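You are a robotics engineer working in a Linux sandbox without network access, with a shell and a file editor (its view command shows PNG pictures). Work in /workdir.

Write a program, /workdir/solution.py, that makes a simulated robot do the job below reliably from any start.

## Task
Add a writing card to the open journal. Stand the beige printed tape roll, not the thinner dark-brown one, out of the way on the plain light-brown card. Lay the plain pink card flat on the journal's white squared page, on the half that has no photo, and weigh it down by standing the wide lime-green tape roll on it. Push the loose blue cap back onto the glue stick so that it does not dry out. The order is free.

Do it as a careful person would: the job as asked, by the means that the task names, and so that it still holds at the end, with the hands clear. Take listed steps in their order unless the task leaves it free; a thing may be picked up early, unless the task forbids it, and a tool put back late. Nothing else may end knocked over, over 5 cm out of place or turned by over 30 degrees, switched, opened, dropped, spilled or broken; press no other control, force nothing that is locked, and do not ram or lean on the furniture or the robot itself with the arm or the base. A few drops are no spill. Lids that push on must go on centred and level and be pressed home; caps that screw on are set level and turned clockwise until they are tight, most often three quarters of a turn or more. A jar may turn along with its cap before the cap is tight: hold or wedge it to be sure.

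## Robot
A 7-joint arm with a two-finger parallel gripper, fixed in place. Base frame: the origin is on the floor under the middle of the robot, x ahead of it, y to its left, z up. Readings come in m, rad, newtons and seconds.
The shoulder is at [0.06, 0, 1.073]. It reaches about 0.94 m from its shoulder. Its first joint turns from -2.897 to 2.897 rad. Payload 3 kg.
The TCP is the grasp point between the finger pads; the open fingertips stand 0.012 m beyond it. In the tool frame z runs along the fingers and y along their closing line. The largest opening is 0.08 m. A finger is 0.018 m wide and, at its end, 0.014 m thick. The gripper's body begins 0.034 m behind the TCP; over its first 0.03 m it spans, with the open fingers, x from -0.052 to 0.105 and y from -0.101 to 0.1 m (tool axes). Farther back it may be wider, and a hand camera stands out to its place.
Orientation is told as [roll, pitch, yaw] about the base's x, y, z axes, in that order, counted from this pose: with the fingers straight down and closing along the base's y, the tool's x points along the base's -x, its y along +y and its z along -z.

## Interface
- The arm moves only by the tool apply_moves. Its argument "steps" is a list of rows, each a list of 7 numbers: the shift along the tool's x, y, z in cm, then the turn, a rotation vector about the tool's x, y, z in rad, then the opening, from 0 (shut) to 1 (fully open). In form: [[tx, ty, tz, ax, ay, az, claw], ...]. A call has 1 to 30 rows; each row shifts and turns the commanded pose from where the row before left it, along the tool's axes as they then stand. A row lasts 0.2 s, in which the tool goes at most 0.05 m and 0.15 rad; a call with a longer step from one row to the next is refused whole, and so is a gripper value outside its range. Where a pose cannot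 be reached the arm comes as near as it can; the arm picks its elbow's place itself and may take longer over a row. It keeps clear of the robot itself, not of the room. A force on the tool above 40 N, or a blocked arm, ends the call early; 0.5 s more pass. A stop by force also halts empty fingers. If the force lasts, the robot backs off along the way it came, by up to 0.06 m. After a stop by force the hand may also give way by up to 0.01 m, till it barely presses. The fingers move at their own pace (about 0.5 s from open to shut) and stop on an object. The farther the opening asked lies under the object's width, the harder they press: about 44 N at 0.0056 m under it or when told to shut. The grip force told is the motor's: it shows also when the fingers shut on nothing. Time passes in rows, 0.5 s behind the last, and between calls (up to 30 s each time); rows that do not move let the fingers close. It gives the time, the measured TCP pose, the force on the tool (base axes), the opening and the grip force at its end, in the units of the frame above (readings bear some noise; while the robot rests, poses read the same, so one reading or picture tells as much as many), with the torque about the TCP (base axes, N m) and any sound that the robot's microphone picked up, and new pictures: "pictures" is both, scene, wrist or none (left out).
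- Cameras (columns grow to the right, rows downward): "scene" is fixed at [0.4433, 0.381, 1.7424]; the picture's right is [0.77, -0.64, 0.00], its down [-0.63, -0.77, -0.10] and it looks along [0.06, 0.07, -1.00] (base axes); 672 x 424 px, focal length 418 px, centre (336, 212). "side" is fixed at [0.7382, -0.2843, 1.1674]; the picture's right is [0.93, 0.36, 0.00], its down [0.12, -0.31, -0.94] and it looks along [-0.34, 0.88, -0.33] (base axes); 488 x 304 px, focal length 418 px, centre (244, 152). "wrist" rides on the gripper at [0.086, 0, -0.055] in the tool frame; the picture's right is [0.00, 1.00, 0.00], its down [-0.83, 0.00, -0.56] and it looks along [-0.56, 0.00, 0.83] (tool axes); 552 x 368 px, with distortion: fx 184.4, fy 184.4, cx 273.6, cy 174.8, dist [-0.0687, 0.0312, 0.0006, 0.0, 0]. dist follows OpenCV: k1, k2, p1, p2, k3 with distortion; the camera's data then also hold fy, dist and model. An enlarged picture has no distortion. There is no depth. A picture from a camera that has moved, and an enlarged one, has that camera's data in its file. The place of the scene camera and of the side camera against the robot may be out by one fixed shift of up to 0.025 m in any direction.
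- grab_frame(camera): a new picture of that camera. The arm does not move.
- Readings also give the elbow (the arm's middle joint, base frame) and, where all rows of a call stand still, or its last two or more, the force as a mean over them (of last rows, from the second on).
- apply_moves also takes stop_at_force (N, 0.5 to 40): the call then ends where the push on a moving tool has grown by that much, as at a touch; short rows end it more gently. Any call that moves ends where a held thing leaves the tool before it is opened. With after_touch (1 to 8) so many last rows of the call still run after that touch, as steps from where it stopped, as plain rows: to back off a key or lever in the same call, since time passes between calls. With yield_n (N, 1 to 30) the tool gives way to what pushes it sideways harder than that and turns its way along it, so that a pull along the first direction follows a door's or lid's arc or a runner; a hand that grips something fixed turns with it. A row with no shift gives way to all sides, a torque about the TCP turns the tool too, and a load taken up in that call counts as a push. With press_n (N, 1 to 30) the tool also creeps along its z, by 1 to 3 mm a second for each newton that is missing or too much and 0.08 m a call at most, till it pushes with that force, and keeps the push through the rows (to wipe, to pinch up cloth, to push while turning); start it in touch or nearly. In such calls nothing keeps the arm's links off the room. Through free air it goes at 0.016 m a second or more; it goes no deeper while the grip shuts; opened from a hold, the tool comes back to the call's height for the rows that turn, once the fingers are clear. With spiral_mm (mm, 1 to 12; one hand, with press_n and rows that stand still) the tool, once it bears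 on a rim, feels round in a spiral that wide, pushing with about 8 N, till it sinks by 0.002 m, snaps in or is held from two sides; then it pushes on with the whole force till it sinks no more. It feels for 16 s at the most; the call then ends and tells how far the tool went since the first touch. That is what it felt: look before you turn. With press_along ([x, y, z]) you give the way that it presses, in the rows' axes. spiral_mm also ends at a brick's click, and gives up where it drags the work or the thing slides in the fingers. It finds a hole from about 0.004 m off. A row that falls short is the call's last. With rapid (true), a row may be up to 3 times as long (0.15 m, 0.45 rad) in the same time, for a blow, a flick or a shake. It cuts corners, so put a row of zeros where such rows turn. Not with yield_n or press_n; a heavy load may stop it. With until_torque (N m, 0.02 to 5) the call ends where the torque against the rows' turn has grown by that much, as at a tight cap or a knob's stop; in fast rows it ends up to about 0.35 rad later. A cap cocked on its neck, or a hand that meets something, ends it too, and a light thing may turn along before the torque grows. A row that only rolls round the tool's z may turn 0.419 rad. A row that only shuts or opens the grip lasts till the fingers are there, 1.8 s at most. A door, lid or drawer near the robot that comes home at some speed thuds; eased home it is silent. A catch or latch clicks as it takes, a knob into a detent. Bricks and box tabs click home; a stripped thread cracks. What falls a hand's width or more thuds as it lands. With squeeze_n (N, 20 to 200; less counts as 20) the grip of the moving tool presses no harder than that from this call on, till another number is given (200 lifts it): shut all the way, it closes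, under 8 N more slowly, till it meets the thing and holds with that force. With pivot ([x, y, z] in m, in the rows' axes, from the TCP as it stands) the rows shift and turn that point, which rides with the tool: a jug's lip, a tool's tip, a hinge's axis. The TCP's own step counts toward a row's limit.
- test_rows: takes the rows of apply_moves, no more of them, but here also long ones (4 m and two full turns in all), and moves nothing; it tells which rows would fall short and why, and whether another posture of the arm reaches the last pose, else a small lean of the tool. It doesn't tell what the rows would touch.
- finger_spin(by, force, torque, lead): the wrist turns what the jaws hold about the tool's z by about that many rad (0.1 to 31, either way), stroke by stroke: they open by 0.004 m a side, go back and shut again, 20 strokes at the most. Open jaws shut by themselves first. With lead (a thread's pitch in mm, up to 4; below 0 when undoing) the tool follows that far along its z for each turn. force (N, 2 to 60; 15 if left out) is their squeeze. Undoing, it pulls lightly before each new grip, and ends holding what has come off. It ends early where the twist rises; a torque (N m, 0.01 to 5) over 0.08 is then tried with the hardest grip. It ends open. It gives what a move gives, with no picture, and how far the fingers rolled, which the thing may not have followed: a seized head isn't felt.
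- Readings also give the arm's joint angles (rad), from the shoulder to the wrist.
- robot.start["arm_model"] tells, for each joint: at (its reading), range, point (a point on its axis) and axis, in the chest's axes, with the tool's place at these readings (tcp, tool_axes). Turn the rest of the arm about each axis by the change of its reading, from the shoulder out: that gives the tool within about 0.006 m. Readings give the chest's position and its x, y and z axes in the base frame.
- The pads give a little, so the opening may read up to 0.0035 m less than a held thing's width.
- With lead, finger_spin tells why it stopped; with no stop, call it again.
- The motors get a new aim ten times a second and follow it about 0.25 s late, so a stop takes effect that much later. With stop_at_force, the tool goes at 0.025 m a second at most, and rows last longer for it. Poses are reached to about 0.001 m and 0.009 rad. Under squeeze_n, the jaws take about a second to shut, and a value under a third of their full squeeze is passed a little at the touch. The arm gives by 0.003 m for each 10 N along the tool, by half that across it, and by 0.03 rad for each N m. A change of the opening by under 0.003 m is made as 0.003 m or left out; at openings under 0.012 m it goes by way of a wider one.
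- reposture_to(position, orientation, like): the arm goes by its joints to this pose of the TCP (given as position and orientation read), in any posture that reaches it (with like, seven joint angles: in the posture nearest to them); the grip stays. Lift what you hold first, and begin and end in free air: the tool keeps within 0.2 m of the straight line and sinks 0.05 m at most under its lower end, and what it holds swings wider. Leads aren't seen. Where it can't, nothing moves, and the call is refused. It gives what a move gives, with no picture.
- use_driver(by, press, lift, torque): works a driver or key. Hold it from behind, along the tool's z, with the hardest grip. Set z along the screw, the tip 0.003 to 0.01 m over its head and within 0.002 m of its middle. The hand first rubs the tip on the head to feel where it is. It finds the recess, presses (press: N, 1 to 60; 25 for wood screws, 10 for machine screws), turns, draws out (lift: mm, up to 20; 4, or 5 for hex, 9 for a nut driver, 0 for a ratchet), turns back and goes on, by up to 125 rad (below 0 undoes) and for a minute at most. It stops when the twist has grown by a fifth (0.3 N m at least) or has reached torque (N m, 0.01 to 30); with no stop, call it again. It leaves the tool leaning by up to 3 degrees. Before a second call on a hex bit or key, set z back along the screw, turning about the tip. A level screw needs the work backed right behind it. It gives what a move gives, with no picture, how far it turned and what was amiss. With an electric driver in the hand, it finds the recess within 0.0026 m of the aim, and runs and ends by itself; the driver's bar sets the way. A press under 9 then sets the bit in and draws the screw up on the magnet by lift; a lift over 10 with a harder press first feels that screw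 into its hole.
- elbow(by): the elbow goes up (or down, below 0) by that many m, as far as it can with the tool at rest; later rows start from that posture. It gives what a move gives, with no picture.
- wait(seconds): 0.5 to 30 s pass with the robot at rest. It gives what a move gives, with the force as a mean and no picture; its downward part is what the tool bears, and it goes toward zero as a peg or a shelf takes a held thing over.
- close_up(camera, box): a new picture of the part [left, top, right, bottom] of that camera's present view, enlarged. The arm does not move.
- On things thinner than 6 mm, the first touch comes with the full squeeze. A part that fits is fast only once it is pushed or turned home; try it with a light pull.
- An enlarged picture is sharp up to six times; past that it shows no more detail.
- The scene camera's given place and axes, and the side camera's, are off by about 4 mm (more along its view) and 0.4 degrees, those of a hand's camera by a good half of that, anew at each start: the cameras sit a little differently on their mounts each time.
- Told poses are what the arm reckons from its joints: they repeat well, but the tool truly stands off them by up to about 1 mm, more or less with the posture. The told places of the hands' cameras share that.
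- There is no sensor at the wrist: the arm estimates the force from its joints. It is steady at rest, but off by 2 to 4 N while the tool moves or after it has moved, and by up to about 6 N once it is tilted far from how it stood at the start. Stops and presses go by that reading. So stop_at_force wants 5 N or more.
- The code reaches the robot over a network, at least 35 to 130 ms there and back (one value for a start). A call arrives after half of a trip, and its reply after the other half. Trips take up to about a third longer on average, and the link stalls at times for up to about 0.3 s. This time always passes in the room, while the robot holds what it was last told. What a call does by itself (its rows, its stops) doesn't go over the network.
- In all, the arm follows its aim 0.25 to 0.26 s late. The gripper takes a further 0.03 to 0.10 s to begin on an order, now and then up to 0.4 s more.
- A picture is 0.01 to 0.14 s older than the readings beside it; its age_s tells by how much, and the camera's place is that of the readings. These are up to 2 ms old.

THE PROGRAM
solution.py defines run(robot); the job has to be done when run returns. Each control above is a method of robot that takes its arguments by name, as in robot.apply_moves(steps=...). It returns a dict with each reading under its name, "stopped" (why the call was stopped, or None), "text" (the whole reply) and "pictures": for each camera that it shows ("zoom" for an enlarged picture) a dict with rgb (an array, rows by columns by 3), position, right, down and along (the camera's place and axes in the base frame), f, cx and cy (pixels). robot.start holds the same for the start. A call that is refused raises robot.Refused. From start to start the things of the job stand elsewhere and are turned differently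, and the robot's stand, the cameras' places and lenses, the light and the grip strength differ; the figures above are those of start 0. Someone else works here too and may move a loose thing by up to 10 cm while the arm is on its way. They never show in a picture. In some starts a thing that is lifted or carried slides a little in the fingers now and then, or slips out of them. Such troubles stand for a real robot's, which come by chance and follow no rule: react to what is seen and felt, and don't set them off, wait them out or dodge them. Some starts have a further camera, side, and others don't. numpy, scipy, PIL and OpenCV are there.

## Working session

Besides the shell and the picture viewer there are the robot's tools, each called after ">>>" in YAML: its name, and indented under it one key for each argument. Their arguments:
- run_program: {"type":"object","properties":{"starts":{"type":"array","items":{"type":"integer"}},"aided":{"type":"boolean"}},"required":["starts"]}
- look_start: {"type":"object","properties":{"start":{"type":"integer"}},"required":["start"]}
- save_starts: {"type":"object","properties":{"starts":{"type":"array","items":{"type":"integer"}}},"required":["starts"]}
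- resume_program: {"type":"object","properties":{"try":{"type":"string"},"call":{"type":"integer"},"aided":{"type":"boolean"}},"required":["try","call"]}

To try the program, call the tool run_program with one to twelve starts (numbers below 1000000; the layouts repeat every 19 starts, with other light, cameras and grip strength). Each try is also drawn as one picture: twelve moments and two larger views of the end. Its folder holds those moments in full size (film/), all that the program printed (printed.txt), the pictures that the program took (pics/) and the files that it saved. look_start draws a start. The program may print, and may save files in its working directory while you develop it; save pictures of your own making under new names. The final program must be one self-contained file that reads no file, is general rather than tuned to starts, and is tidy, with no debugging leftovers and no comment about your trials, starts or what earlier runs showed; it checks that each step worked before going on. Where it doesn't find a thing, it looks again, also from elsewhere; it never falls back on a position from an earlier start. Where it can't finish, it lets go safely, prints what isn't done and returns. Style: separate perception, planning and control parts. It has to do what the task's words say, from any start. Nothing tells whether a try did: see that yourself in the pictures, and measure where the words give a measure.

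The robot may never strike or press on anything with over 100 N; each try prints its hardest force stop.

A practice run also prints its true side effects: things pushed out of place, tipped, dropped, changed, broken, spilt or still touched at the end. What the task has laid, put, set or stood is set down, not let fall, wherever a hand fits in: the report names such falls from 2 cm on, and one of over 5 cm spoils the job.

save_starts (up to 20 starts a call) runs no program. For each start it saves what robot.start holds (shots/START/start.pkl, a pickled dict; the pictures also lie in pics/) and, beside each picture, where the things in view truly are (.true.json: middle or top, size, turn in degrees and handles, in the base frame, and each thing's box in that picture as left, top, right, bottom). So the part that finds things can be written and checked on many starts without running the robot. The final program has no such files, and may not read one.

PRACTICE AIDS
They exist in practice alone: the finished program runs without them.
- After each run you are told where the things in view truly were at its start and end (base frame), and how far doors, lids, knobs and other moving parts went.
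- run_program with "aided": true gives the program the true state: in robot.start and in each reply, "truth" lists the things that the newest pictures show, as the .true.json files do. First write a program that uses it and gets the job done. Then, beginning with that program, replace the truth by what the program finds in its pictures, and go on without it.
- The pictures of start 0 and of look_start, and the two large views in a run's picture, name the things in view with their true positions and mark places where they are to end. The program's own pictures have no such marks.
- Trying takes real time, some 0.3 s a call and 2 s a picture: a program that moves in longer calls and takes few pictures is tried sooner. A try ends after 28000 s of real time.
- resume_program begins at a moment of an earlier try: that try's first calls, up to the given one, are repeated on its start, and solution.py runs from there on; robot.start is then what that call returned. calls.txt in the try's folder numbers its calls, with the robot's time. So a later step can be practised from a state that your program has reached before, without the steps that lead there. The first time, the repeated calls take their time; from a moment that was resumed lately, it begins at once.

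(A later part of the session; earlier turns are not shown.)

```bash
cd /workdir; cat src/40_observer.py; cat dev/tail.py; cat dev/x1.py; ls runs
```

```text
# ---------------------------------------------------------------- looking about

Look = namedtuple("Look", "size height sure")   # a thing's radius and middle height; the score that confirms it
LOOKS = {"pink card": Look(0.064, 0, 0.2), "brown card": Look(0.064, 0, 0.2), "page": Look(0.13, 0, 0.25),
         "beige roll": Look(0.03, 0.012, 0.25), "lime roll": Look(0.035, 0.016, 0.25), "cap": Look(0.02, 0.014, 0.4),
         "glue stick": Look(0.04, 0.04, 0.3), "capped stick": Look(0.045, 0.046, 0.3)}
HEADROOM = 0.11                         # over the desk, the hand travels above all that stands within reach
REACH = 0.93


class Observer:
    """Points the cameras at things, and remembers where each was last seen."""

    def __init__(self, arm):
        self.arm, self.model = arm, arm.model
        self.pictures = arm.robot.start["pictures"]
        self.lens, self.lens_pose = View(self.pictures["wrist"]), arm.pose
        self.camera_error = np.zeros(3)         # of the wrist camera's told place, in the tool's axes
        self.desk = DESK_HEIGHT
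        self.edge = find_desk_edge(View(self.pictures["scene"]), self.desk)
        self.places = {}

    def on_desk(self, points):
        return ((points - self.edge.point) @ self.edge.inward > -0.04) \
            & (np.linalg.norm((points - self.model.shoulder)[..., :2], axis=-1) < REACH)

    def ground(self, point):
        """The point below this one on the desk, or on the journal."""
        page = self.places.get("page")
        local = page and ((point - page.position) @ turn(page.yaw * UP))[:2]
        on_journal = page and np.all((local > JOURNAL[0]) & (local < JOURNAL[1]))
        return at_height(point, self.desk + (PAGE_HEIGHT if on_journal else 0))

    def hover(self, pose):
        self.arm.travel(pose, self.desk + HEADROOM)

    def wrist_view(self, target=None, radius=0.0, held=None):
        """A picture from the hand, enlarged round a target if one is given."""
        pose, box, size = self.arm.pose, None, np.array([self.lens.width, self.lens.height])
        if target is not None:
            local = (ball(target, radius) - pose.position) @ pose.axes
            pixels = np.clip(self.lens.project(self.lens_pose.position + local @ self.lens_pose.axes.T), 0, size)
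            extent = size * max(np.max(np.ptp(pixels, axis=0) / size), 1 / 6)
            if extent[0] < 0.9 * size[0]:
                corner = np.clip((pixels.min(0) + pixels.max(0) - extent) / 2, 0, size - extent)
                box = [int(value) for value in (*corner, *(corner + extent))]
        return View(self.arm.picture("wrist", box), pose.axes @ self.camera_error,
                    hand_blockers(pose, self.arm.width, held))

    def recognise(self, view, name, near, radius):
        """The thing's exact place in a close view, or None."""
        ground = at_height(near, self.desk) if name == "page" else self.ground(near)
        for sighting in find_shape(view, SHAPES[name], ground, radius, self.on_desk):
            if sighting.score > LOOKS[name].sure:
                sighting, share = refine(view, name, sighting)
                if share > 0.3:
                    return sighting
        return None

    def glance(self, name, near=None, radius=0.02, held=None):
        """Look for a thing near a place, by default its last one, without moving; None if it is not there."""
        near = self.places[name].position if near is None else near
        view = self.wrist_view(near + LOOKS[name].height * UP, LOOKS[name].size + radius + 0.015, held)
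        sighting = self.recognise(view, name, near, radius)
        if sighting:
            self.places[name] = sighting
        return sighting

    def inspect(self, name, guess):
        """Go and look for a thing from above a place, and follow it if it lies off to one side."""
        for _ in range(3):
            pose = self.model.viewpoint(at_height(guess, self.desk), 0.15)
            if pose is None:
                return None
            self.hover(pose)
            sighting = self.glance(name, guess, 0.035) or self.glance(name, guess, 0.13)
            if sighting is None or gap(sighting.position, guess) < 0.03:
                return sighting
            guess = sighting.position
        return None

    def wide_views(self, name):
        """Pictures of the whole desk: from the fixed cameras, then from the hand at one lookout after another."""
        fixed = [camera for camera in ("scene", "side") if camera in self.pictures]
        if name.endswith("stick"):
            fixed.reverse()
        if name not in self.places:
            yield from (View(self.pictures[camera]) for camera in fixed)
        yield from (View(self.arm.picture(camera)) for camera in fixed)
        page = self.places.get("page")
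        middle = self.model.azimuth(page.position) if page else bearing(self.edge.inward)
        for offset in (0.0, -0.6, 0.6, -1.2, 1.2):
            if self.on_desk(self.model.shoulder + 0.8 * heading(middle + offset)):
                self.hover(self.model.from_polar([0.46, middle + offset, self.desk + 0.22, 0, 0, -0.15]))
                yield self.wrist_view(at_height(self.model.shoulder + 0.62 * heading(middle + offset), self.desk), 0.2)
                yield View(self.arm.picture("scene"))

    def guesses(self, name):
        if name in self.places:
            yield self.places[name].position
        for view in self.wide_views(name):
            for sighting in find_shape(view, SHAPES[name], at_height(self.model.shoulder, self.desk), REACH,
                                       self.on_desk, 2):
                if sighting.score > 0.6 * LOOKS[name].sure:
                    yield sighting.position

    def locate(self, name):
        """Look at a thing from close by; if it is not where it was, search the desk for it."""
        tried = []
        for guess in self.guesses(name):
            if all(gap(guess, other) > 0.06 for other in tried):
                tried.append(guess)
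                sighting = self.inspect(name, guess)
                if sighting:
                    return sighting
        self.places.pop(name, None)
        raise Setback(f"the {name} is nowhere to be seen")

    def measure_edge(self, near):
        """Take a close look at the desk's edge beside a place."""
        inside = (near - self.edge.point) @ self.edge.inward
        for depth in (0.13, 0.17):
            pose = self.model.viewpoint(at_height(near + (depth - inside) * self.edge.inward, self.desk), 0.2)
            if pose is None:
                continue
            self.hover(pose)
            edge = self.edge._replace(point=at_height(self.edge.point, self.desk))
            edge, share = fit_desk_edge(self.wrist_view(), edge, near, 0.2)
            if share > 0.35:
                self.edge = edge
                return
        raise Setback("the desk's edge is not to be made out")

    def clutter_map(self):
        """A function that rates points from 0, bare desk as the hand now sees it, to 1."""
        view = self.wrist_view()
        covered = view.clear * (1 - np.maximum(view.colour("desk"), cv2.dilate(view.colour("pink"), np.ones((5, 5)))))
        return lambda points: view.read(covered, view.project(points)) \
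            * ((points - self.edge.point) @ self.edge.inward > 0.01)

    def calibrate_camera(self, name):
        """Find how far the wrist camera sits off its told place, from a card seen with the hand twisted three ways."""
        card = self.locate(name)
        equations, measured = [], []
        for twist in (-1.5, 0.05, 1.6):
            self.hover(Pose(card.position + 0.14 * UP, leaning(self.model.azimuth(card.position) + twist)))
            view = self.wrist_view(card.position, 0.1)
            seen = self.recognise(view, name, card.position, 0.02)
            if seen is None:
                raise Setback(f"the {name} has moved")
            measured.append(fit_card(view, seen, view.red, free_height=True)[0].position)
            equations.append(np.hstack([np.eye(2), -self.arm.pose.axes[:2, :2]]))
        equations, targets = np.vstack(equations), np.array(measured)[:, :2].ravel()
        solution = np.linalg.lstsq(equations, targets, rcond=None)[0]
        if np.abs(equations @ solution - targets).max() > 0.001 or np.abs(solution[2:]).max() > 0.012:
            raise Setback(f"the {name} has moved")
        self.camera_error[:2] += solution[2:]
        self.desk = np.mean(measured, 0)[2]
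        self.places[name] = card._replace(position=at_height(solution, self.desk))

    def correct_height(self, felt):
        """The desk was felt at this height; what the wrist camera made of it was off by the difference."""
        self.camera_error[2] -= felt - self.desk
        self.places = {name: s._replace(position=s.position + (felt - self.desk) * UP) for name, s in self.places.items()}
        self.edge = self.edge._replace(point=at_height(self.edge.point, felt))
        self.desk = felt


# ======== dev harness (not part of the final program)
import json, pickle, time, traceback, builtins
TN={'beige roll':'vintage label tape roll','brown card':'kraft journalling card','pink card':'pink journalling card','page':'squared page lower half','lime roll':'wide lime tape roll','glue stick':'glue stick','capped stick':'glue stick','cap':'glue cap'}
LOG=open('log.txt','w'); TRUTH={}; VIEWS=[]
def L(*a): LOG.write(' '.join(str(x) for x in a)+'\n'); LOG.flush()
np.set_printoptions(precision=4,suppress=True,linewidth=200)
def print(*a): L('PRINT',*a); str(a[0]).startswith('Setback') or builtins.print(*a)
_call=Arm.call; NC=[0]
def call(self,control,**kw):
    r=_call(self,control,**kw); NC[0]+=1
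    for th in r.get('truth') or []:
        if th['name'] in TN.values():
            o=TRUTH.get(th['name']); c=th.get('centre',th.get('top'))
            if o and (np.linalg.norm(np.subtract(c,o.get('centre',o.get('top'))))>0.0025 or abs(th.get('tilt',0)-o.get('tilt',0))>1): L('   TRUE',th['name'][:9],c,th['yaw'],th.get('tilt'))
            TRUTH[th['name']]=th
    if 'position' in r: L('  #%d'%NC[0],control[:5],len(kw.get('steps',[])),{k:v for k,v in kw.items() if k in('press_n','stop_at_force','squeeze_n')} or '','t',r['clock'],r['position'],'F',r['contact_force'],'w',r['grip_width'],(r['stopped'] or '')[:100])
    else: VIEWS.append(dict(call=NC[0],pic=list(r['pictures'].values())[0],pose=tuple(self.pose),width=self.width,truth=dict(TRUTH)))
    return r
Arm.call=call
_rec=Observer.recognise
def recognise(self,view,name,near,radius):
    s=_rec(self,view,name,near,radius); t=TRUTH.get(TN[name]); VIEWS[-1].update(name=name,near=near,radius=radius,error=self.camera_error.copy())
    if s is None:
        f=find_shape(view,SHAPES[name],self.ground(near),radius,self.on_desk); L('  #%d'%NC[0],'SEE',name,'None r',radius,f and round(f[0].score,2))
    else: L('  #%d'%NC[0],'SEE',name,s.position,round(math.degrees(s.yaw),1),'score %.2f'%s.score,'' if not t else 'err %s'%((s.position-t.get('centre',t.get('top')))[:2]*1000).round(1))
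    return s
Observer.recognise=recognise
def traced(cls,n,show=None):
    f=getattr(cls,n)
    def g(self,*a,**k):
        L(n,*[x for x in a if isinstance(x,str)]); r=f(self,*a,**k)
        if show: L('  ->',show(self,r))
        return r
    setattr(cls,n,g)
for n in 'take carry set_down slide_card pinch_card put_card_down cap_stick recover'.split(): traced(Job,n)
traced(Job,'plan_move',lambda s,r:[s.model.to_polar(p).round(2) for p in r]); traced(Job,'centre_cap',lambda s,r:r.position)
traced(Observer,'locate'); traced(Observer,'calibrate_camera',lambda s,r:(s.camera_error,s.desk)); traced(Observer,'correct_height',lambda s,r:(s.camera_error,s.desk))
traced(Observer,'measure_edge',lambda s,r:(s.edge.point@s.edge.inward,math.degrees(bearing(s.edge.inward))))
_fc=fit_cap
def fit_cap(view,frame,held=False):
    f,sh=_fc(view,frame,held)
    if held:
        t=TRUTH.get('glue cap'); L('  held cap',(f.position-frame.position)@frame.axes*1000,'tilt %.1f share %.2f'%(math.degrees(turn_between(frame.axes,f.axes)[1]),sh),t and ('err',(f.position+0.014*f.axes[:,2]-t['centre'])*1000,t['tilt']))
    return f,sh
_ps=plan_slide
def plan_slide(model,*a):
    t0=time.process_time(); s=_ps(model,*a); s and L('  slide',s.opening,[model.to_polar(p)[3].round(2) for p in s.poses],[p.position[:2] for p in s.poses],round(time.process_time()-t0,1)); return s
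_run=run
def run(robot):
    t0=time.time()
    try: _run(robot)
    except Exception: L(traceback.format_exc()); builtins.print(traceback.format_exc()[-600:])
    L('real',time.time()-t0,'cpu',time.process_time()); pickle.dump(VIEWS,open('views.pkl','wb'))

import re
def run(robot):
    arm=Arm(robot); m=arm.model; PK='pink journalling card'
    def tr():
        r=arm.call('grab_frame',camera='wrist'); t=[x for x in r['truth'] if x['name']==PK][0]; return np.array(t['centre']),math.radians(t['yaw'])+math.pi/2
    t=[x for x in robot.start['truth'] if x['name']==PK][0]; c=np.array(t['centre']); arm.opening=0.06
    arm.travel(Pose(c+0.06*UP,leaning(m.azimuth(c))),0.86); rng=np.random.default_rng(0); res={}
    log=open('log.txt','w'); c0=None
    for k in range(14):
        for mode in 'ABCDEF':
            if mode in 'AD':
                for _ in range(4):
                    c,y=tr(); yaw=wrap(y+math.pi/2-m.azimuth(c),math.pi)+m.azimuth(c)
                    if gap(c,arm.pose.position)<0.006: break
                    arm.go(Pose(c+0.03*UP,leaning(yaw)))
                if c0 is None: c0=c
            else: c=at_height(arm.pose.position,0.75)
            tilt=0.12 if mode=='C' else 0; F=7 if mode=='D' else 20 if mode=='F' else 12
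            P=Pose(c+FINGERTIP*UP,leaning(yaw,tilt)); arm.go(raised(P,0.005)); arm.send(arm.rows([raised(P,-0.005)],0.001,0.05),stop_at_force=6)
            if mode!='E': arm.press_down(F,3)
            d=heading(rng.uniform(0,6.3)) if gap(c,c0)<0.015 else heading(bearing(c0-c)+rng.uniform(-.5,.5))
            steps=[.0003,.0006,.001,.0015,.002,.0025,.003,.003,.003] if mode=='B' else [.003]*6
            ax=arm.pose.axes; rows=[[*(100*s*d@ax).tolist(),0,0,0,0.75] for s in steps]
            st=arm.send(rows,press_n=F,press_along=(-ax[2]).tolist())
            res.setdefault(mode,[]).append(int(re.search(r'at (\d+) N',st).group(1)) if st else 0)
            log.write(f"{mode} {st and st[:70]} {(d@ax).round(2)} {arm.pose.position} {arm.reading['contact_force']}\n")
            arm.shift(0.012*UP)
    for k,v in res.items(): print(k,v)
002_start0
003_start0
004_start0
005_start0
006_start0
007_start0
008_start0
009_start0
013_start1
013_start2
013_start3
013_start6
014_start0
014_start4
015_start0
016_start1
016_start3
016_start7
016_start9
017_start7
017_start9
```

```bash
cd /workdir; cat src/10_percept.py
```

```text
# ---------------------------------------------------------------- perception

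Sighting = namedtuple("Sighting", "position yaw score")     # position: the middle of the thing's foot
Shape = namedtuple("Shape", "parts seed symmetry")          # symmetry None: round, it faces the camera
Edge = namedtuple("Edge", "point inward")                   # the desk's near edge


class View:
    """A picture with its camera model, and its colours as they differ from the desk's."""

    def __init__(self, picture, shift=(0.0, 0.0, 0.0), blockers=()):
        self.rgb = np.asarray(picture["rgb"])
        self.height, self.width = self.rgb.shape[:2]
        self.origin = np.asarray(picture["position"], float) + shift
        self.axes = np.array([picture["right"], picture["down"], picture["along"]], float)
        self.focal = np.array([picture["f"], picture.get("fy", picture["f"])], float)
        self.centre = np.array([picture["cx"], picture["cy"]], float) - 0.5
        self.dist = np.zeros(5) if picture.get("dist") is None else np.asarray(picture["dist"], float)
        self.clear = np.ones((self.height, self.width), np.float32)
        for points in blockers:
            ahead = points[(points - self.origin) @ self.axes[2] > 0.01]
            if len(ahead) > 2:
                pixels = np.clip(self.project(ahead), -3000, 3000).astype(np.int32)
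                cv2.fillConvexPoly(self.clear, cv2.convexHull(pixels), 0.0)
        self.light, self.red, self.yellow = self._against_desk()
        self._colours = {}

    def _against_desk(self):
        """Log brightness, red-green and yellow-blue, each less the value of the bare desk nearby."""
        r, g, b = np.moveaxis(np.log(cv2.GaussianBlur(self.rgb.astype(np.float32), (0, 0), 0.6) + 6), -1, 0)
        tones = np.dstack([(r + g + b) / 3, r - g, (r + g) / 2 - b])
        small = cv2.resize(tones, None, fx=0.25, fy=0.25, interpolation=cv2.INTER_AREA)
        light, red, yellow = np.moveaxis(small, -1, 0)
        rough = cv2.morphologyEx(light, cv2.MORPH_GRADIENT, np.ones((3, 3), np.uint8))
        usable = (rough < 0.12) & (light < 5.5) & (cv2.resize(self.clear, light.shape[::-1]) > 0.99)
        greyness = np.exp(-((red - 0.05) / 0.2) ** 2 - ((yellow - 0.12) / 0.3) ** 2)
        votes, reds, yellows = np.histogram2d(red.ravel(), yellow.ravel(), 60, [(-0.5, 0.7)] * 2,
                                              weights=(usable * greyness * np.exp(light)).ravel())
        i, j = np.unravel_index(cv2.GaussianBlur(votes, (0, 0), 1.0).argmax(), votes.shape)
        desk = np.zeros_like(small) + np.float32([0, reds[i] + 0.01, yellows[j] + 0.01])
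        for _ in range(3):
            alike = usable & (np.abs(red - desk[..., 1]) < 0.05) & (np.abs(yellow - desk[..., 2]) < 0.08)
            weight = (alike & (light > desk[..., 0] - 0.25)).astype(np.float32)[..., None] + 1e-12
            sums = np.dstack([small * weight, weight])
            sums = cv2.GaussianBlur(sums, (0, 0), 5) + 0.02 * cv2.GaussianBlur(sums, (0, 0), 16) \
                + 1e-4 * sums.mean((0, 1))
            desk = sums[..., :3] / sums[..., 3:]
        return np.moveaxis(tones - cv2.resize(desk, (self.width, self.height)), -1, 0).copy()

    def colour(self, name):
        if name not in self._colours:
            if name.startswith("not "):
                self._colours[name] = 1 - self.colour(name[4:])
            else:
                self._colours[name] = COLOURS[name](self.light, self.red, self.yellow).astype(np.float32)
        return self._colours[name]

    def project(self, points):
        """Pixels of points in the base frame; those behind the lens land far outside the picture."""
        local = (np.asarray(points, float) - self.origin) @ self.axes.T
        x, y = np.moveaxis(np.clip(local[..., :2] / np.maximum(local[..., 2:], 1e-3), -9, 9), -1, 0)
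        if self.dist.any():
            k1, k2, p1, p2, k3 = self.dist
            r2 = x * x + y * y
            gain = 1 + r2 * (k1 + r2 * (k2 + r2 * k3))
            x, y = (x * gain + 2 * p1 * x * y + p2 * (r2 + 2 * x * x),
                    y * gain + p1 * (r2 + 2 * y * y) + 2 * p2 * x * y)
        return np.where(local[..., 2:] > 1e-3, np.stack([x, y], -1) * self.focal + self.centre, -1e4)

    @staticmethod
    def read(image, pixels):
        """The image's values at a 2-D array of pixels; 0 outside it."""
        pixels = pixels.astype(np.float32)
        return cv2.remap(image, pixels[..., 0], pixels[..., 1], cv2.INTER_LINEAR)

    def sees(self, points):
        """Whether each of these points is in the picture and not behind the robot."""
        return self.read(self.clear, self.project(np.atleast_2d(points))[None])[0] > 0.99


COLOURS = {
    "pink": lambda v, r, y: ramp(r, .06, .12) * ramp(r, .55, .4) * ramp(r - y, -.12, -.02) * ramp(v, -1.1, -.7),
    "tan": lambda v, r, y: ramp(y, .2, .34) * ramp(r, .07, .14) * ramp(y - r, .03, .12) * ramp(v, -1.5, -1.1),
    "beige": lambda v, r, y: ramp(y, .14, .28) * ramp(r, -.02, .04) * ramp(v, -1.8, -1.3),
    "lime": lambda v, r, y: ramp(y, .3, .55) * ramp(r, .08, 0),
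    "blue": lambda v, r, y: ramp(y, -.18, -.38) * ramp(r, -.1, -.3),
    "dark": lambda v, r, y: ramp(v, -.45, -.85),
    "hole": lambda v, r, y: np.maximum(ramp(v, -.35, -.75) * ramp(y, .42, .25), ramp(v, -1.2, -1.6) * ramp(y, .9, .6)),
    "bluish": lambda v, r, y: ramp(y + r, -.06, -.4) * ramp(v, -.15, -.4),
    "grey": lambda v, r, y: (.6 + .4 * ramp(v, -.1, -.5)) * ramp(np.hypot(r, y), .5, .25),
    "desk": lambda v, r, y: ramp(np.hypot(r, .7 * y), .17, .09) * ramp(v, -1.15, -.7),
    "paper": lambda v, r, y: ramp(np.hypot(r, .7 * (y + .08)), .17, .1) * ramp(v, -.6, -.3),
    "bright": lambda v, r, y: ramp(np.hypot(r, y), .15, .3) * ramp(v, -1.2, -.8),
}


def around(colour, cylinder, power, margins=(0.003, 0.007)):
    """Parts just outside the outline of a standing cylinder seen from +x: before, behind, left and right."""
    radii, heights = cylinder.radius + np.array(margins), np.linspace(0, cylinder.height, 4)
    return [(colour, points, power) for points in (
        arcs(radii, [0], -60, 60, 5), arcs(radii, [cylinder.height], 120, 240, 5),
        arcs(radii, heights, 90, 90, 1), arcs(radii, heights, -90, -90, 1))]


def flank(cylinder, heights):
    return arcs([cylinder.radius], heights, -55, 55, 5)


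def card_shape(colour):
    points, normals = rim(CARD_LENGTH, CARD_WIDTH)
    inside = np.vstack([points - margin * normals for margin in (0.002, 0.006, 0.018)])
    outside = np.vstack([points + margin * normals for margin in (0.002, 0.007)])
    return Shape([(colour, inside, 1.5), ("not " + colour, outside, 1.5)], (colour, [0, 0.028, 0]), math.pi)


def roll_shape(roll, top_colour, flank_colour):
    top = arcs([BORE_RADIUS + 0.002, roll.radius - 0.002], [roll.height], count=11, last=147)
    bore = arcs([0.005, BORE_RADIUS - 0.004], [roll.height], count=8, last=135)
    return Shape([(top_colour, top, 2), ("hole", bore, 1.2),
                  (flank_colour, flank(roll, np.array([0.2, 0.5, 0.8]) * roll.height), 0.3),
                  *around("not " + top_colour, roll, 0.08, (0.002, 0.004))],
                 (top_colour, [0, roll.radius - 0.005, roll.height]), None)


def cap_shape(cap):
    top = arcs([0.005, cap.radius - 0.002], [cap.height], count=8, last=135)
    return Shape([("blue", np.vstack([top, flank(cap, [0.003, 0.01, 0.018, 0.025])]), 1.2),
                  *around("not blue", cap, 0.4, (0.002, 0.005)), *around("desk", cap, 0.25, (0.005, 0.012))],
                 ("blue", [cap.radius - 0.003, 0, cap.height - 0.006]), None)


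def stick_shape(stick):
    """Two blue bands with a grey or black label between them, under a pale tip."""
    foot, band = np.array([0.003, 0.009]), np.array([0.061, 0.063])
    beside = arcs([stick.radius + 0.004, stick.radius + 0.009], np.r_[foot, band], -90, 90, 2)
    tip = arcs([0.002, 0.006], [stick.height], count=4, last=90)
    return Shape([("bluish", flank(stick, foot), 0.8), ("bluish", flank(stick, band), 0.8),
                  ("grey", flank(stick, np.linspace(0.018, 0.053, 5)), 1), ("desk", tip, 0.7),
                  ("not blue", beside, 2), *around("desk", stick, 0.08, (0.004, 0.012))],
                 ("bluish", [stick.radius, 0, 0.006]), None)


def capped_shape(stick):
    """A blue foot and a blue head with the label between them."""
    foot, head = np.array([0.003, 0.009]), np.linspace(0.062, 0.09, 8)
    beside = arcs([stick.radius + 0.004, stick.radius + 0.009], np.r_[foot, head], -90, 90, 2)
    return Shape([("bluish", flank(stick, foot), 0.8), ("bluish", flank(stick, head), 2),
                  ("not blue", flank(stick, np.linspace(0.018, 0.053, 5)), 1), ("not blue", beside, 2),
                  *around("not blue", stick, 0.3)], ("bluish", [stick.radius, 0, 0.006]), None)


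def page_shape():
    """The journal about the middle of its free half page; x points to the photo, y away from the spine."""
    middle = np.array([*PHOTO_OFFSET, PAGE_HEIGHT])
    photo = middle + grid(np.linspace(-0.045, 0.045, 7), np.linspace(-0.032, 0.032, 5))
    margins = [middle + grid(np.linspace(-0.045, 0.045, 7), [side * (PHOTO_WIDTH / 2 + 0.004)]) for side in (-1, 1)]
    free = grid(np.linspace(-0.04, 0.046, 7), np.linspace(-0.042, 0.042, 5), [PAGE_HEIGHT])
    facing = grid(np.linspace(-0.038, 0.14, 7), [-0.06, -0.095, -0.13], [PAGE_HEIGHT])
    beyond = grid([-0.08], np.linspace(-0.13, 0.04, 7))
    return Shape([("dark", photo, 1), *[("paper", margin, 0.4) for margin in margins], ("paper", free, 0.7),
                  ("bright", facing, 0.5), ("desk", beyond, 0.5)], ("dark", middle), 2 * math.pi)


SHAPES = {"pink card": card_shape("pink"), "brown card": card_shape("tan"), "page": page_shape(),
          "beige roll": roll_shape(CYLINDERS["beige roll"], "tan", "beige"),
          "lime roll": roll_shape(CYLINDERS["lime roll"], "lime", "lime"),
          "cap": cap_shape(CYLINDERS["cap"]), "glue stick": stick_shape(CYLINDERS["glue stick"]),
          "capped stick": capped_shape(CYLINDERS["capped stick"])}


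def shape_yaws(view, shape, positions, yaws):
    if shape.symmetry:
        return yaws
    return np.arctan2(view.origin[1] - positions[:, 1], view.origin[0] - positions[:, 0])


def shape_scores(view, shape, positions, yaws):
    """How well the shape fits at each of many places, from 0 to 1; hidden points count as doubtful."""
    yaws = shape_yaws(view, shape, positions, yaws)
    scores = np.ones(len(positions))
    for first in range(0, len(positions), 5000):
        batch = slice(first, first + 5000)
        for colour, points, power in shape.parts:
            pixels = view.project(placed(points, positions[batch], yaws[batch]))
            clear = view.read(view.clear, pixels)
            support = view.read(view.colour(colour), pixels) * clear + 0.3 * (1 - clear)
            scores[batch] *= (0.02 + 0.98 * support.mean(1)) ** power
    return scores


def find_shape(view, shape, centre, radius, allowed=None, count=1):
    """The best places for a shape within a radius of a centre and at its height, best first."""
    step = 0.008 if shape.symmetry else 0.004
    span = np.arange(-radius, radius + step / 2, step)
    spots = grid(span, span)
    spots = spots[np.hypot(spots[:, 0], spots[:, 1]) <= radius] + centre
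    if allowed is not None:
        spots = spots[allowed(spots)]
    seed_colour, seed_point = shape.seed
    seed_image = cv2.dilate(view.colour(seed_colour) * view.clear, np.ones((3, 3), np.uint8))
    trials = []
    for yaw in np.arange(0, shape.symmetry or 0.1, math.pi / 18):
        yaws = shape_yaws(view, shape, spots, np.full(len(spots), yaw))
        u, v = np.rint(view.project(placed(np.array([seed_point], float), spots, yaws)[:, 0])).astype(int).T
        hit = (u >= 0) & (v >= 0) & (u < view.width) & (v < view.height)
        hit[hit] = seed_image[v[hit], u[hit]] > 0.4
        trials.append(np.column_stack([spots[hit], yaws[hit]]))
    trials = np.vstack(trials)
    sketch = shape._replace(parts=[(colour, points[::3], power) for colour, points, power in shape.parts])
    scores = shape_scores(view, sketch, trials[:, :3], trials[:, 3])
    found = []
    while len(found) < count + 3 and len(scores) and scores.max() > 0:
        best = trials[scores.argmax()]
        scores[np.hypot(*(trials[:, :2] - best[:2]).T) < 0.025] = 0
        found.append(climb(view, shape, best, step))
    found.sort(key=lambda sighting: -sighting.score)
    return [s for i, s in enumerate(found) if all(gap(s.position, t.position) > 0.02 for t in found[:i])][:count]


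def climb(view, shape, place, step):
    """Improve a place (x, y, z, yaw) on ever finer grids."""
    offsets = np.linspace(-1, 1, 5)
    moves = grid(offsets, offsets, offsets * 20 if shape.symmetry else [0.0])
    moves = np.insert(moves, 2, 0.0, axis=1)
    for size in (step, step / 2, step / 4):
        trials = place + moves * size
        scores = shape_scores(view, shape, trials[:, :3], trials[:, 3])
        place = np.average(trials, 0, np.exp((scores / scores.max() - 1) / 0.01))
    return Sighting(place[:3], place[3], scores.max())


Piece = namedtuple("Piece", "image points normals tangents")    # of an outline; the image is brighter inside


def find_edges(view, piece, reach):
    """Near each point of a piece: the edge's pixel, its normal in the picture and how sure it is."""
    offsets = np.linspace(-1, 1, 41)
    normals = np.cross(piece.tangents, piece.points - view.origin)
    normals *= (np.sign((normals * piece.normals).sum(1)) / np.linalg.norm(normals, axis=1))[:, None]
    pixels = view.project(piece.points[:, None] + reach * offsets[:, None] * normals[:, None])
    drops = -np.gradient(cv2.GaussianBlur(view.read(piece.image, pixels), (7, 1), 1.2), axis=1)
    peak = (drops * (1 - 0.5 * offsets ** 2)).argmax(1)
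    strength = drops[np.arange(len(peak)), peak]
    crest = np.maximum(drops - 0.5 * strength[:, None], 0) * (np.abs(np.arange(41) - peak[:, None]) < 9)
    edge = piece.points + reach * ((crest @ offsets) / (crest.sum(1) + 1e-9))[:, None] * normals
    along = view.project(edge + 1e-3 * piece.tangents) - view.project(edge)
    across = along[:, ::-1] * [1, -1] / (np.linalg.norm(along, axis=1, keepdims=True) + 1e-9)
    seen = view.read(view.clear, pixels).min(1) > 0.99
    typical = max(np.percentile(strength[seen], 70), 0.005) if seen.any() else 1.0
    return view.project(edge), across, seen * ramp(strength / typical, 0.15, 0.6)


def fit_outline(view, outline, guess, reaches, pull=1.0):
    """Adjust a model's numbers till its outline(numbers), a list of pieces, lies on the picture's edges.

    pull holds each number to its guess (pixels per unit). Returns the numbers and the
    share of the outline that lies on an edge."""
    numbers = guess = np.array(guess, float)
    distance = np.linalg.norm(outline(guess)[0].points.mean(0) - view.origin)
    slack = 1 + 0.0003 * view.focal[0] / distance       # pixels by which a true edge may miss the model
    for reach in reaches:
        found = [find_edges(view, piece, reach) for piece in outline(numbers)]
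        targets, across, weights = (np.concatenate(column) for column in zip(*found))

        def misses(trial):
            pixels = view.project(np.vstack([piece.points for piece in outline(trial)]))
            return ((pixels - targets) * across).sum(1)

        numbers = least_squares(lambda trial: np.r_[misses(trial) * weights, (trial - guess) * pull], numbers,
                                loss="soft_l1", f_scale=slack / 4, x_scale=1e-3).x
    return numbers, float(np.mean((np.abs(misses(numbers)) < slack) * weights))


def level_piece(image, points, normals, position, yaw):
    normals = placed(normals, np.zeros(3), yaw)
    return Piece(image, placed(points, position, yaw), normals, np.cross(UP, normals))


def fit_card(view, sighting, image, free_height=False):
    """A card's place from its edges; with free_height its distance follows from its size."""
    points, normals = rim(CARD_LENGTH, CARD_WIDTH, 12)
    numbers, share = fit_outline(view, lambda n: [level_piece(image, points, normals, n[:3], n[3])],
                                 [*sighting.position, sighting.yaw], (0.007, 0.004, 0.003),
                                 np.array([1, 1, 1 if free_height else 1e5, 1]))
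    return Sighting(numbers[:3], numbers[3], sighting.score), share


def fit_page(view, sighting):
    """The free half page's place from the spine, the page's lower edge and the photo's rim."""
    photo, photo_normals = rim(PHOTO_LENGTH, PHOTO_WIDTH, 8)
    spine = grid(np.linspace(-0.035, 0.14, 24), [PAGE_SPINE], [PAGE_HEIGHT])
    lower = grid([PAGE_FOOT], np.linspace(-0.035, 0.04, 14), [PAGE_HEIGHT])
    border = np.vstack([spine, lower])
    border_normals = np.vstack([0 * spine + [0, -1, 0], 0 * lower + [-1, 0, 0]])
    z, dark = sighting.position[2], -view.light

    def outline(n):
        middle = placed(np.array([[*(PHOTO_OFFSET + n[3:5]), PAGE_HEIGHT]]), [n[0], n[1], z], n[2])[0]
        return [level_piece(view.light, border, border_normals, [n[0], n[1], z], n[2]),
                level_piece(dark, photo, photo_normals, middle, n[2] + n[5])]

    numbers, share = fit_outline(view, outline, [*sighting.position[:2], sighting.yaw, 0, 0, 0],
                                 (0.008, 0.005, 0.003), np.array([1, 1, 1, 1000, 1000, 20]))
    return Sighting(at_height(numbers, z), numbers[2], sighting.score), share


def fit_roll(view, sighting, roll):
    """A tape roll's place from the rim of its bore and the far rim of its top."""
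    bore, far = arcs([1.0], [0]), arcs([1.0], [0], 100, 260, 14)
    dull, top = -(view.light + view.yellow), sighting.position[2] + roll.height

    def outline(n):
        return [level_piece(dull, (BORE_RADIUS + n[2]) * bore, bore, at_height(n, top), sighting.yaw),
                level_piece(view.yellow, roll.radius * far, far, at_height(n, top), sighting.yaw)]

    numbers, share = fit_outline(view, outline, [*sighting.position[:2], 0], (0.006, 0.004, 0.002),
                                 np.array([1, 1, 2000]))
    return sighting._replace(position=at_height(numbers, sighting.position[2])), share


def fit_stick(view, sighting):
    """A standing glue stick's place from the rims of its two blue bands."""
    blue, radius = -(view.red + view.yellow), CYLINDERS["glue stick"].radius

    def outline(n):
        frame = facing(view, Pose(at_height(n, sighting.position[2]), np.eye(3)))
        return [rim_piece(blue, frame, radius, height, way)
                for height, way in ((0, -1), (STICK_BANDS[0], 1), (STICK_BANDS[1], -1))]

    numbers, share = fit_outline(view, outline, sighting.position[:2], (0.004, 0.002, 0.0015))
    return sighting._replace(position=at_height(numbers, sighting.position[2])), share


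def fit_cap(view, frame, held=False):
    """The frame of the cap's rim; a held cap may also have slid, or tipped about the frame's y axis."""
    blue, cap = -(view.red + view.yellow), CYLINDERS["cap"]
    deep = blue - 0.7 * view.light

    def moved(n):
        return Pose(frame.position + frame.axes @ n[:3], frame.axes @ turn([0, n[3], 0]))

    def outline(n):
        front = facing(view, moved(n))
        return [rim_piece(blue, front, cap.radius, 0, -1),
                rim_piece(blue, front, cap.radius - CAP_CHAMFER, cap.height, 1, 180),
                side_piece(view, deep, front, cap.radius + n[4], 0.001, cap.height - 0.003)]

    numbers, share = fit_outline(view, outline, np.zeros(5), (0.007, 0.004, 0.002, 0.0015),
                                 np.array([1, 1, 1, 30, 500] if held else [1, 1, 1e5, 1e4, 500]))
    return moved(numbers), share


def facing(view, frame):
    """A cylinder's frame, turned about its axis till x points to the camera."""
    return Pose(frame.position, frame.axes @ turn(bearing((view.origin - frame.position) @ frame.axes) * UP))


def framed_piece(image, frame, points, normals, tangents):
    return Piece(image, frame.position + points @ frame.axes.T, normals @ frame.axes.T, tangents @ frame.axes.T)


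def rim_piece(image, frame, radius, height, way, middle=0):
    """An arc of a cylinder's rim round an angle in degrees; way is 1 if the image is brighter below it, else -1."""
    points = arcs([radius], [height], middle - 65, middle + 65, 15)
    return framed_piece(image, frame, points, 0 * points + way * UP, np.cross(UP, points) / radius)


def side_piece(view, image, frame, radius, low, high):
    """The two lines along which the camera's rays graze a cylinder."""
    distance = (view.origin - frame.position) @ frame.axes[:, 0]
    graze = math.degrees(math.acos(min(radius / distance, 0.99)))
    points = arcs([radius], np.linspace(low, high, 10), -graze, graze, 2)
    return framed_piece(image, frame, points, points * [1, 1, 0] / radius, 0 * points + UP)


def find_desk_edge(view, desk):
    """The straight border, facing the robot, between the desk's colour and the floor's."""
    angles, distances, _ = grid(np.radians(np.arange(-180, 180, 2)), np.arange(0.1, 0.6, 0.01)).T
    feet = np.stack([distances * np.cos(angles), distances * np.sin(angles), desk + 0 * angles], -1)
    sides = [view.project(placed(grid([offset], np.linspace(-0.8, 0.8, 33)), feet, angles))
             for offset in (-0.015, 0.015, 0.05)]
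    outer, inner, farther = (view.read(view.colour("desk"), pixels) for pixels in sides)
    seen = view.read(view.clear, sides[0]) * view.read(view.clear, sides[1])
    best = (seen * (np.minimum(inner, farther) - outer)).sum(1).argmax()
    return Edge(feet[best], heading(angles[best]))


def fit_desk_edge(view, edge, near, span):
    """The edge, refined within a span to both sides of a point; the camera must be over the desk."""
    foot = near - ((near - edge.point) @ edge.inward) * edge.inward
    foot[2] = edge.point[2]
    points = grid([0.0], np.linspace(-span, span, 40))
    image = view.colour("desk") + 0.5 * view.light
    numbers, share = fit_outline(
        view, lambda n: [level_piece(image, points, 0 * points + [-1, 0, 0], foot + n[0] * edge.inward, n[1])],
        [0.0, bearing(edge.inward)], (0.045, 0.02, 0.008, 0.004))
    return Edge(foot + numbers[0] * edge.inward, heading(numbers[1])), share


def refine(view, name, sighting):
    """A sighting made exact by the thing's edges, and the share of them that was found."""
    if name == "page":
        return fit_page(view, sighting)
    if name.endswith("card"):
        return fit_card(view, sighting, view.red if name == "pink card" else view.yellow)
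    if name.endswith("roll"):
        return fit_roll(view, sighting, CYLINDERS[name])
    if name.endswith("stick"):
        return fit_stick(view, sighting)
    frame, share = fit_cap(view, Pose(sighting.position, np.eye(3)))
    return sighting._replace(position=frame.position), share


def hand_blockers(pose, opening, held=None):
    """Convex parts of the hand, and of a held cylinder, that hide things from a camera."""
    parts = [grid([-0.03, 0.022], np.linspace(-0.105, 0.105, 9), [-0.034, -0.04])]
    for side in (-1, 1):
        tip = grid([-0.011, 0.011], side * (opening / 2 + np.array([-0.001, 0.016])), [0.0145, -0.008])
        root = grid([-0.013, 0.013], side * (opening / 2 + np.array([0.004, 0.032])), [-0.034])
        parts.append(np.vstack([tip, root]))
    if held is not None:
        parts.append(arcs([held.radius + 0.006], [-0.02, held.height]))
    return [pose.position + part @ pose.axes.T for part in parts]
```

```bash
cd /workdir; for s in 7 9; do echo == $s; cat runs/017_start$s/log.txt; cat runs/017_start$s/printed.txt | tail -5; cat runs/017_start$s/calls.txt | head -60 | cut -c1-200; done
```

```text
== 7
A None [ 0.02 -1.   -0.  ] [ 0.3317 -0.5585  0.7636] [2.6, 3.4, 10.8]
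B None [-0.29  0.96  0.  ] [ 0.343  -0.5518  0.7635] [-4.9, -2.2, 12.2]
C None [-0.58  0.81  0.07] [ 0.3603 -0.5461  0.7644] [-4.4, -1.1, 10.4]
D None [ 1.   -0.01 -0.  ] [ 0.3504 -0.5389  0.7635] [4.7, -1.4, 6.4]
E None [-0.89 -0.46 -0.  ] [ 0.3564 -0.5554  0.7635] [-3.4, 6.4, 13.1]
F None [ 0.9  -0.44 -0.  ] [ 0.3441 -0.5539  0.7634] [8.5, -2.4, 19.7]
    self.go(Pose(self.pose.position + vector, self.pose.axes), step=step)
    ~~~~~~~^^^^^^^^^^^^^^^^^^^^^^^^^^^^^^^^^^^^^^^^^^^^^^^^^^^^^^^^^^^^^^
  File "solution.py", line 863, in go
    raise Setback("the arm fell short of its aim")
<run_path>.Setback: the arm fell short of its aim
1 4.6 s apply_moves
2 5.6 s apply_moves
3 5.9 s grab_frame
4 7.3 s apply_moves
5 9.8 s apply_moves
6 11.0 s apply_moves
7 12.8 s apply_moves
8 13.7 s apply_moves
9 14.4 s apply_moves
10 16.2 s apply_moves
11 17.4 s apply_moves
12 19.8 s apply_moves
13 20.7 s apply_moves
14 21.5 s apply_moves
15 23.3 s apply_moves
16 24.5 s apply_moves
17 26.3 s apply_moves
18 27.1 s apply_moves
19 27.2 s grab_frame
20 28.1 s apply_moves
21 30.4 s apply_moves
22 31.6 s apply_moves
23 33.4 s apply_moves
24 34.3 s apply_moves
25 35.1 s apply_moves
26 37.5 s apply_moves
27 39.3 s apply_moves
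28 40.1 s apply_moves
29 40.9 s apply_moves
30 43.0 s apply_moves
31 44.2 s apply_moves
32 46.1 s apply_moves
33 46.9 s apply_moves
== 9
A None [0.81 0.59 0.  ] [0.3178 0.3037 0.7625] [3.0, 4.3, 12.5]
B stopped in row 5: the force on the tool passed its limit at 81 N (the  [-0.68 -0.73 -0.  ] [0.3172 0.3024 0.7626] [0.4, -0.7, 3.4]
C None [-0.51 -0.86  0.06] [0.3328 0.3104 0.7634] [-4.3, -3.0, 11.7]
D None [-0.17 -0.99 -0.  ] [0.3515 0.3149 0.7625] [-2.0, 0.0, 5.4]
E None [0.36 0.93 0.  ] [0.3371 0.3115 0.7623] [6.7, 2.8, 14.0]
F None [ 0.45 -0.89  0.  ] [0.349  0.3044 0.7623] [-7.6, 4.5, 20.2]
    self.go(Pose(self.pose.position + vector, self.pose.axes), step=step)
    ~~~~~~~^^^^^^^^^^^^^^^^^^^^^^^^^^^^^^^^^^^^^^^^^^^^^^^^^^^^^^^^^^^^^^
  File "solution.py", line 863, in go
    raise Setback("the arm fell short of its aim")
<run_path>.Setback: the arm fell short of its aim
1 2.2 s apply_moves
2 3.2 s apply_moves
3 3.2 s grab_frame
4 4.8 s apply_moves
5 6.9 s apply_moves
6 8.1 s apply_moves
7 9.9 s apply_moves
8 10.8 s apply_moves
9 11.7 s apply_moves
10 13.8 s apply_moves
11 15.0 s apply_moves
12 16.4 s apply_moves
13 17.1 s apply_moves
14 17.9 s apply_moves
15 19.7 s apply_moves
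16 20.9 s apply_moves
17 22.7 s apply_moves
18 23.5 s apply_moves
19 23.6 s grab_frame
20 24.6 s apply_moves
21 26.7 s apply_moves
22 27.9 s apply_moves
23 29.7 s apply_moves
24 30.5 s apply_moves
25 31.3 s apply_moves
26 33.5 s apply_moves
27 35.3 s apply_moves
28 36.1 s apply_moves
29 36.9 s apply_moves
30 39.1 s apply_moves
31 40.3 s apply_moves
32 42.1 s apply_moves
33 42.9 s apply_moves
```

```bash
cd /workdir; grep -h -B3 -A1 "passed its limit" runs/016_start*/log.txt | cut -c1-260 | head -90; ls runs/016_start9
```

```text
  #98 apply 13 {'stop_at_force': 6} t 131.8 [0.4047, 0.2673, 0.7626] F [0.0, -0.2, -0.5] w 0.0601 stopped in row 4: the force on the tool changed by as much as was asked; the commanded pose now lies
  #99 SEE pink card [0.405  0.2668 0.7501] 50.2 score 0.43 err [-0.  -1.2]
  #100 apply 3 {'press_n': 12} t 133.1 [0.4048, 0.2674, 0.7624] F [-3.4, -2.3, 13.0] w 0.0604 
  #101 apply 30 {'press_n': 12} t 134.0 [0.4048, 0.2666, 0.7624] F [-4.3, -1.1, 10.2] w 0.0604 stopped in row 2: the force on the tool passed its limit at 107 N (the readings are from after the s
  #102 apply 4  t 135.3 [0.4051, 0.2672, 0.7767] F [-0.1, 1.4, -1.1] w 0.0601 
--
  #73 apply 13 {'stop_at_force': 6} t 104.6 [0.3431, -0.5471, 0.7637] F [-0.4, 0.2, 2.3] w 0.0406 stopped in row 5: the force on the tool changed by as much as was asked; the commanded pose now lies
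  #74 SEE pink card [ 0.3423 -0.5462  0.751 ] 50.7 score 0.45 err [ 0.3 -1.2]
  #75 apply 3 {'press_n': 12} t 106.0 [0.3432, -0.5475, 0.7636] F [-2.3, 4.2, 13.2] w 0.0406 
  #76 apply 18 {'press_n': 12} t 106.9 [0.3429, -0.5474, 0.7646] F [0.4, -0.4, 2.7] w 0.0406 stopped in row 2: the force on the tool passed its limit at 68 N (the readings are from after the st
  #77 apply 4  t 108.3 [0.3424, -0.5472, 0.7786] F [0.6, 0.1, 1.1] w 0.0406 
--
  #165 apply 13 {'stop_at_force': 6} t 259.3 [0.3049, 0.3443, 0.7627] F [-0.2, 0.1, 0.9] w 0.06 stopped in row 3: the force on the tool changed by as much as was asked; the commanded pose now lies
  #166 SEE pink card [0.3051 0.3425 0.7498] 173.5 score 0.45 err [ 1.1 -1.5]
  #167 apply 3 {'press_n': 12} t 260.6 [0.3049, 0.3444, 0.7625] F [-2.0, -2.4, 11.7] w 0.06 
  #168 apply 18 {'press_n': 12} t 261.7 [0.3034, 0.3441, 0.7628] F [0.9, -0.4, 1.4] w 0.06 stopped in row 3: the force on the tool passed its limit at 115 N (the readings are from after the s
  #169 apply 4  t 263.1 [0.3037, 0.3446, 0.7773] F [-0.1, -0.2, -0.2] w 0.06 
--
  #178 apply 13 {'stop_at_force': 6} t 278.2 [0.305, 0.3445, 0.7627] F [0.3, -0.1, 0.0] w 0.06 stopped in row 4: the force on the tool changed by as much as was asked; the commanded pose now lies
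  #179 SEE pink card [0.3051 0.3428 0.7498] 173.6 score 0.44 err [ 0.1 -2.2]
  #180 apply 3 {'press_n': 12} t 279.5 [0.3051, 0.3445, 0.7625] F [-1.9, -2.9, 11.3] w 0.06 
  #181 apply 18 {'press_n': 12} t 280.6 [0.3036, 0.3443, 0.7626] F [-0.7, -3.3, 8.1] w 0.06 stopped in row 3: the force on the tool passed its limit at 113 N (the readings are from after the s
  #182 apply 4  t 282.0 [0.3038, 0.3447, 0.7772] F [0.4, -0.4, -0.4] w 0.06 
--
  #271 apply 13 {'stop_at_force': 6} t 428.6 [0.3098, 0.3478, 0.7627] F [-0.3, -1.1, -0.8] w 0.06 stopped in row 3: the force on the tool changed by as much as was asked; the commanded pose now lies
  #272 SEE pink card [0.3096 0.3466 0.7498] 172.7 score 0.43 err [ 0.6 -1.4]
  #273 apply 3 {'press_n': 12} t 429.9 [0.31, 0.3479, 0.7624] F [-1.9, -3.5, 11.2] w 0.06 
  #274 apply 18 {'press_n': 12} t 431.0 [0.3081, 0.3477, 0.7633] F [0.1, -0.1, 0.8] w 0.06 stopped in row 3: the force on the tool passed its limit at 51 N (the readings are from after the st
  #275 apply 4  t 433.0 [0.3083, 0.3478, 0.7778] F [1.1, -0.1, -2.3] w 0.06 
--
  #563 apply 13 {'stop_at_force': 6} t 895.2 [0.2608, 0.3528, 0.7627] F [-0.5, 0.3, -0.3] w 0.06 stopped in row 3: the force on the tool changed by as much as was asked; the commanded pose now lies
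  #564 SEE pink card [0.2603 0.3513 0.7498] 172.6 score 0.38 err [ 0.3 -1.7]
  #565 apply 3 {'press_n': 12} t 896.5 [0.2609, 0.3528, 0.7625] F [-2.5, -3.2, 13.2] w 0.06 
  #566 apply 18 {'press_n': 12} t 897.5 [0.2615, 0.3503, 0.763] F [0.6, 0.0, -0.4] w 0.06 stopped in row 2: the force on the tool passed its limit at 113 N (the readings are from after the s
  #567 apply 4  t 898.9 [0.261, 0.3527, 0.7769] F [0.1, -0.3, -1.9] w 0.06 
--
  #572 apply 4  t 904.8 [0.2611, 0.3529, 0.873] F [0.3, -0.3, 0.1] w 0.06 
  #573 apply 2  t 905.7 [0.2604, 0.3524, 0.8117] F [0.0, 0.1, 0.2] w 0.06 
  #574 apply 10 {'stop_at_force': 6} t 908.3 [0.2603, 0.3526, 0.7751] F [0.4, -0.6, 1.7] w 0.06 
  #575 apply 25 {'stop_at_force': 6} t 912.0 [0.2607, 0.353, 0.7627] F [0.6, -0.6, 0.6] w 0.06 stopped in row 15: the force on the tool passed its limit at 40 N (the readings are from after the s
  #576 apply 13 {'stop_at_force': 6} t 913.2 [0.2608, 0.353, 0.7628] F [0.4, -0.1, 0.7] w 0.06 stopped in row 4: the force on the tool changed by as much as was asked; the commanded pose now lies
--
  #653 apply 13 {'stop_at_force': 6} t 1038.9 [0.2899, 0.3111, 0.7631] F [0.6, 0.3, -0.7] w 0.06 stopped in row 3: the force on the tool changed by as much as was asked; the commanded pose now lies
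  #654 SEE pink card [0.2901 0.3098 0.7498] -8.1 score 0.43 err [ 0.1 -2.2]
  #655 apply 3 {'press_n': 12} t 1040.2 [0.2901, 0.3111, 0.7626] F [-1.5, -2.6, 13.1] w 0.0602 
  #656 apply 18 {'press_n': 12} t 1041.2 [0.2897, 0.3126, 0.7629] F [1.1, 0.5, -0.4] w 0.06 stopped in row 3: the force on the tool passed its limit at 68 N (the readings are from after the st
  #657 apply 4  t 1042.7 [0.2903, 0.3124, 0.7768] F [1.0, 0.1, -1.5] w 0.06 
--
  #666 apply 13 {'stop_at_force': 6} t 1057.1 [0.2904, 0.3113, 0.7628] F [0.6, 1.2, -0.8] w 0.06 stopped in row 3: the force on the tool changed by as much as was asked; the commanded pose now lies
  #667 SEE pink card [0.2901 0.3102 0.7498] 172.1 score 0.43 err [ 0.1 -1.8]
  #668 apply 3 {'press_n': 12} t 1058.4 [0.2905, 0.3115, 0.7625] F [-1.5, -1.6, 11.7] w 0.0602 
  #669 apply 18 {'press_n': 12} t 1059.4 [0.29, 0.3122, 0.7626] F [-0.1, 0.9, 8.8] w 0.06 stopped in row 2: the force on the tool passed its limit at 118 N (the readings are from after the s
  #670 apply 4  t 1060.8 [0.2904, 0.3121, 0.7772] F [1.0, -0.1, 0.0] w 0.06 
--
  #679 apply 13 {'stop_at_force': 6} t 1075.5 [0.29, 0.3112, 0.763] F [0.1, 0.3, 0.8] w 0.06 stopped in row 3: the force on the tool changed by as much as was asked; the commanded pose now lies
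  #680 SEE pink card [0.2899 0.3099 0.7498] 172.1 score 0.44 err [ 0.9 -2.1]
  #681 apply 3 {'press_n': 12} t 1076.8 [0.2901, 0.3113, 0.7626] F [-1.4, -2.3, 11.6] w 0.0602 
  #682 apply 18 {'press_n': 12} t 1077.8 [0.2896, 0.3125, 0.7627] F [0.0, -1.2, 4.4] w 0.06 stopped in row 3: the force on the tool passed its limit at 122 N (the readings are from after the s
  #683 apply 4  t 1079.2 [0.2896, 0.3125, 0.7772] F [-0.1, 0.2, -0.9] w 0.06 
--
  #743 apply 13 {'stop_at_force': 6} t 1176.0 [0.2658, 0.3548, 0.7627] F [-0.5, -0.2, 1.3] w 0.06 stopped in row 3: the force on the tool changed by as much as was asked; the commanded pose now lies
  #744 SEE pink card [0.2665 0.3527 0.7498] 172.3 score 0.44 err [ 0.5 -2.3]
  #745 apply 3 {'press_n': 12} t 1177.3 [0.2658, 0.3549, 0.7625] F [-2.3, -3.0, 13.0] w 0.06 
  #746 apply 18 {'press_n': 12} t 1178.4 [0.2652, 0.3556, 0.7629] F [0.0, -1.3, 3.8] w 0.06 stopped in row 3: the force on the tool passed its limit at 108 N (the readings are from after the s
  #747 apply 4  t 1179.8 [0.2647, 0.3552, 0.7771] F [1.1, 0.0, -1.2] w 0.06 
calls.txt
film
film.png
log.txt
pics
printed.txt
solution.py
views.pkl
```

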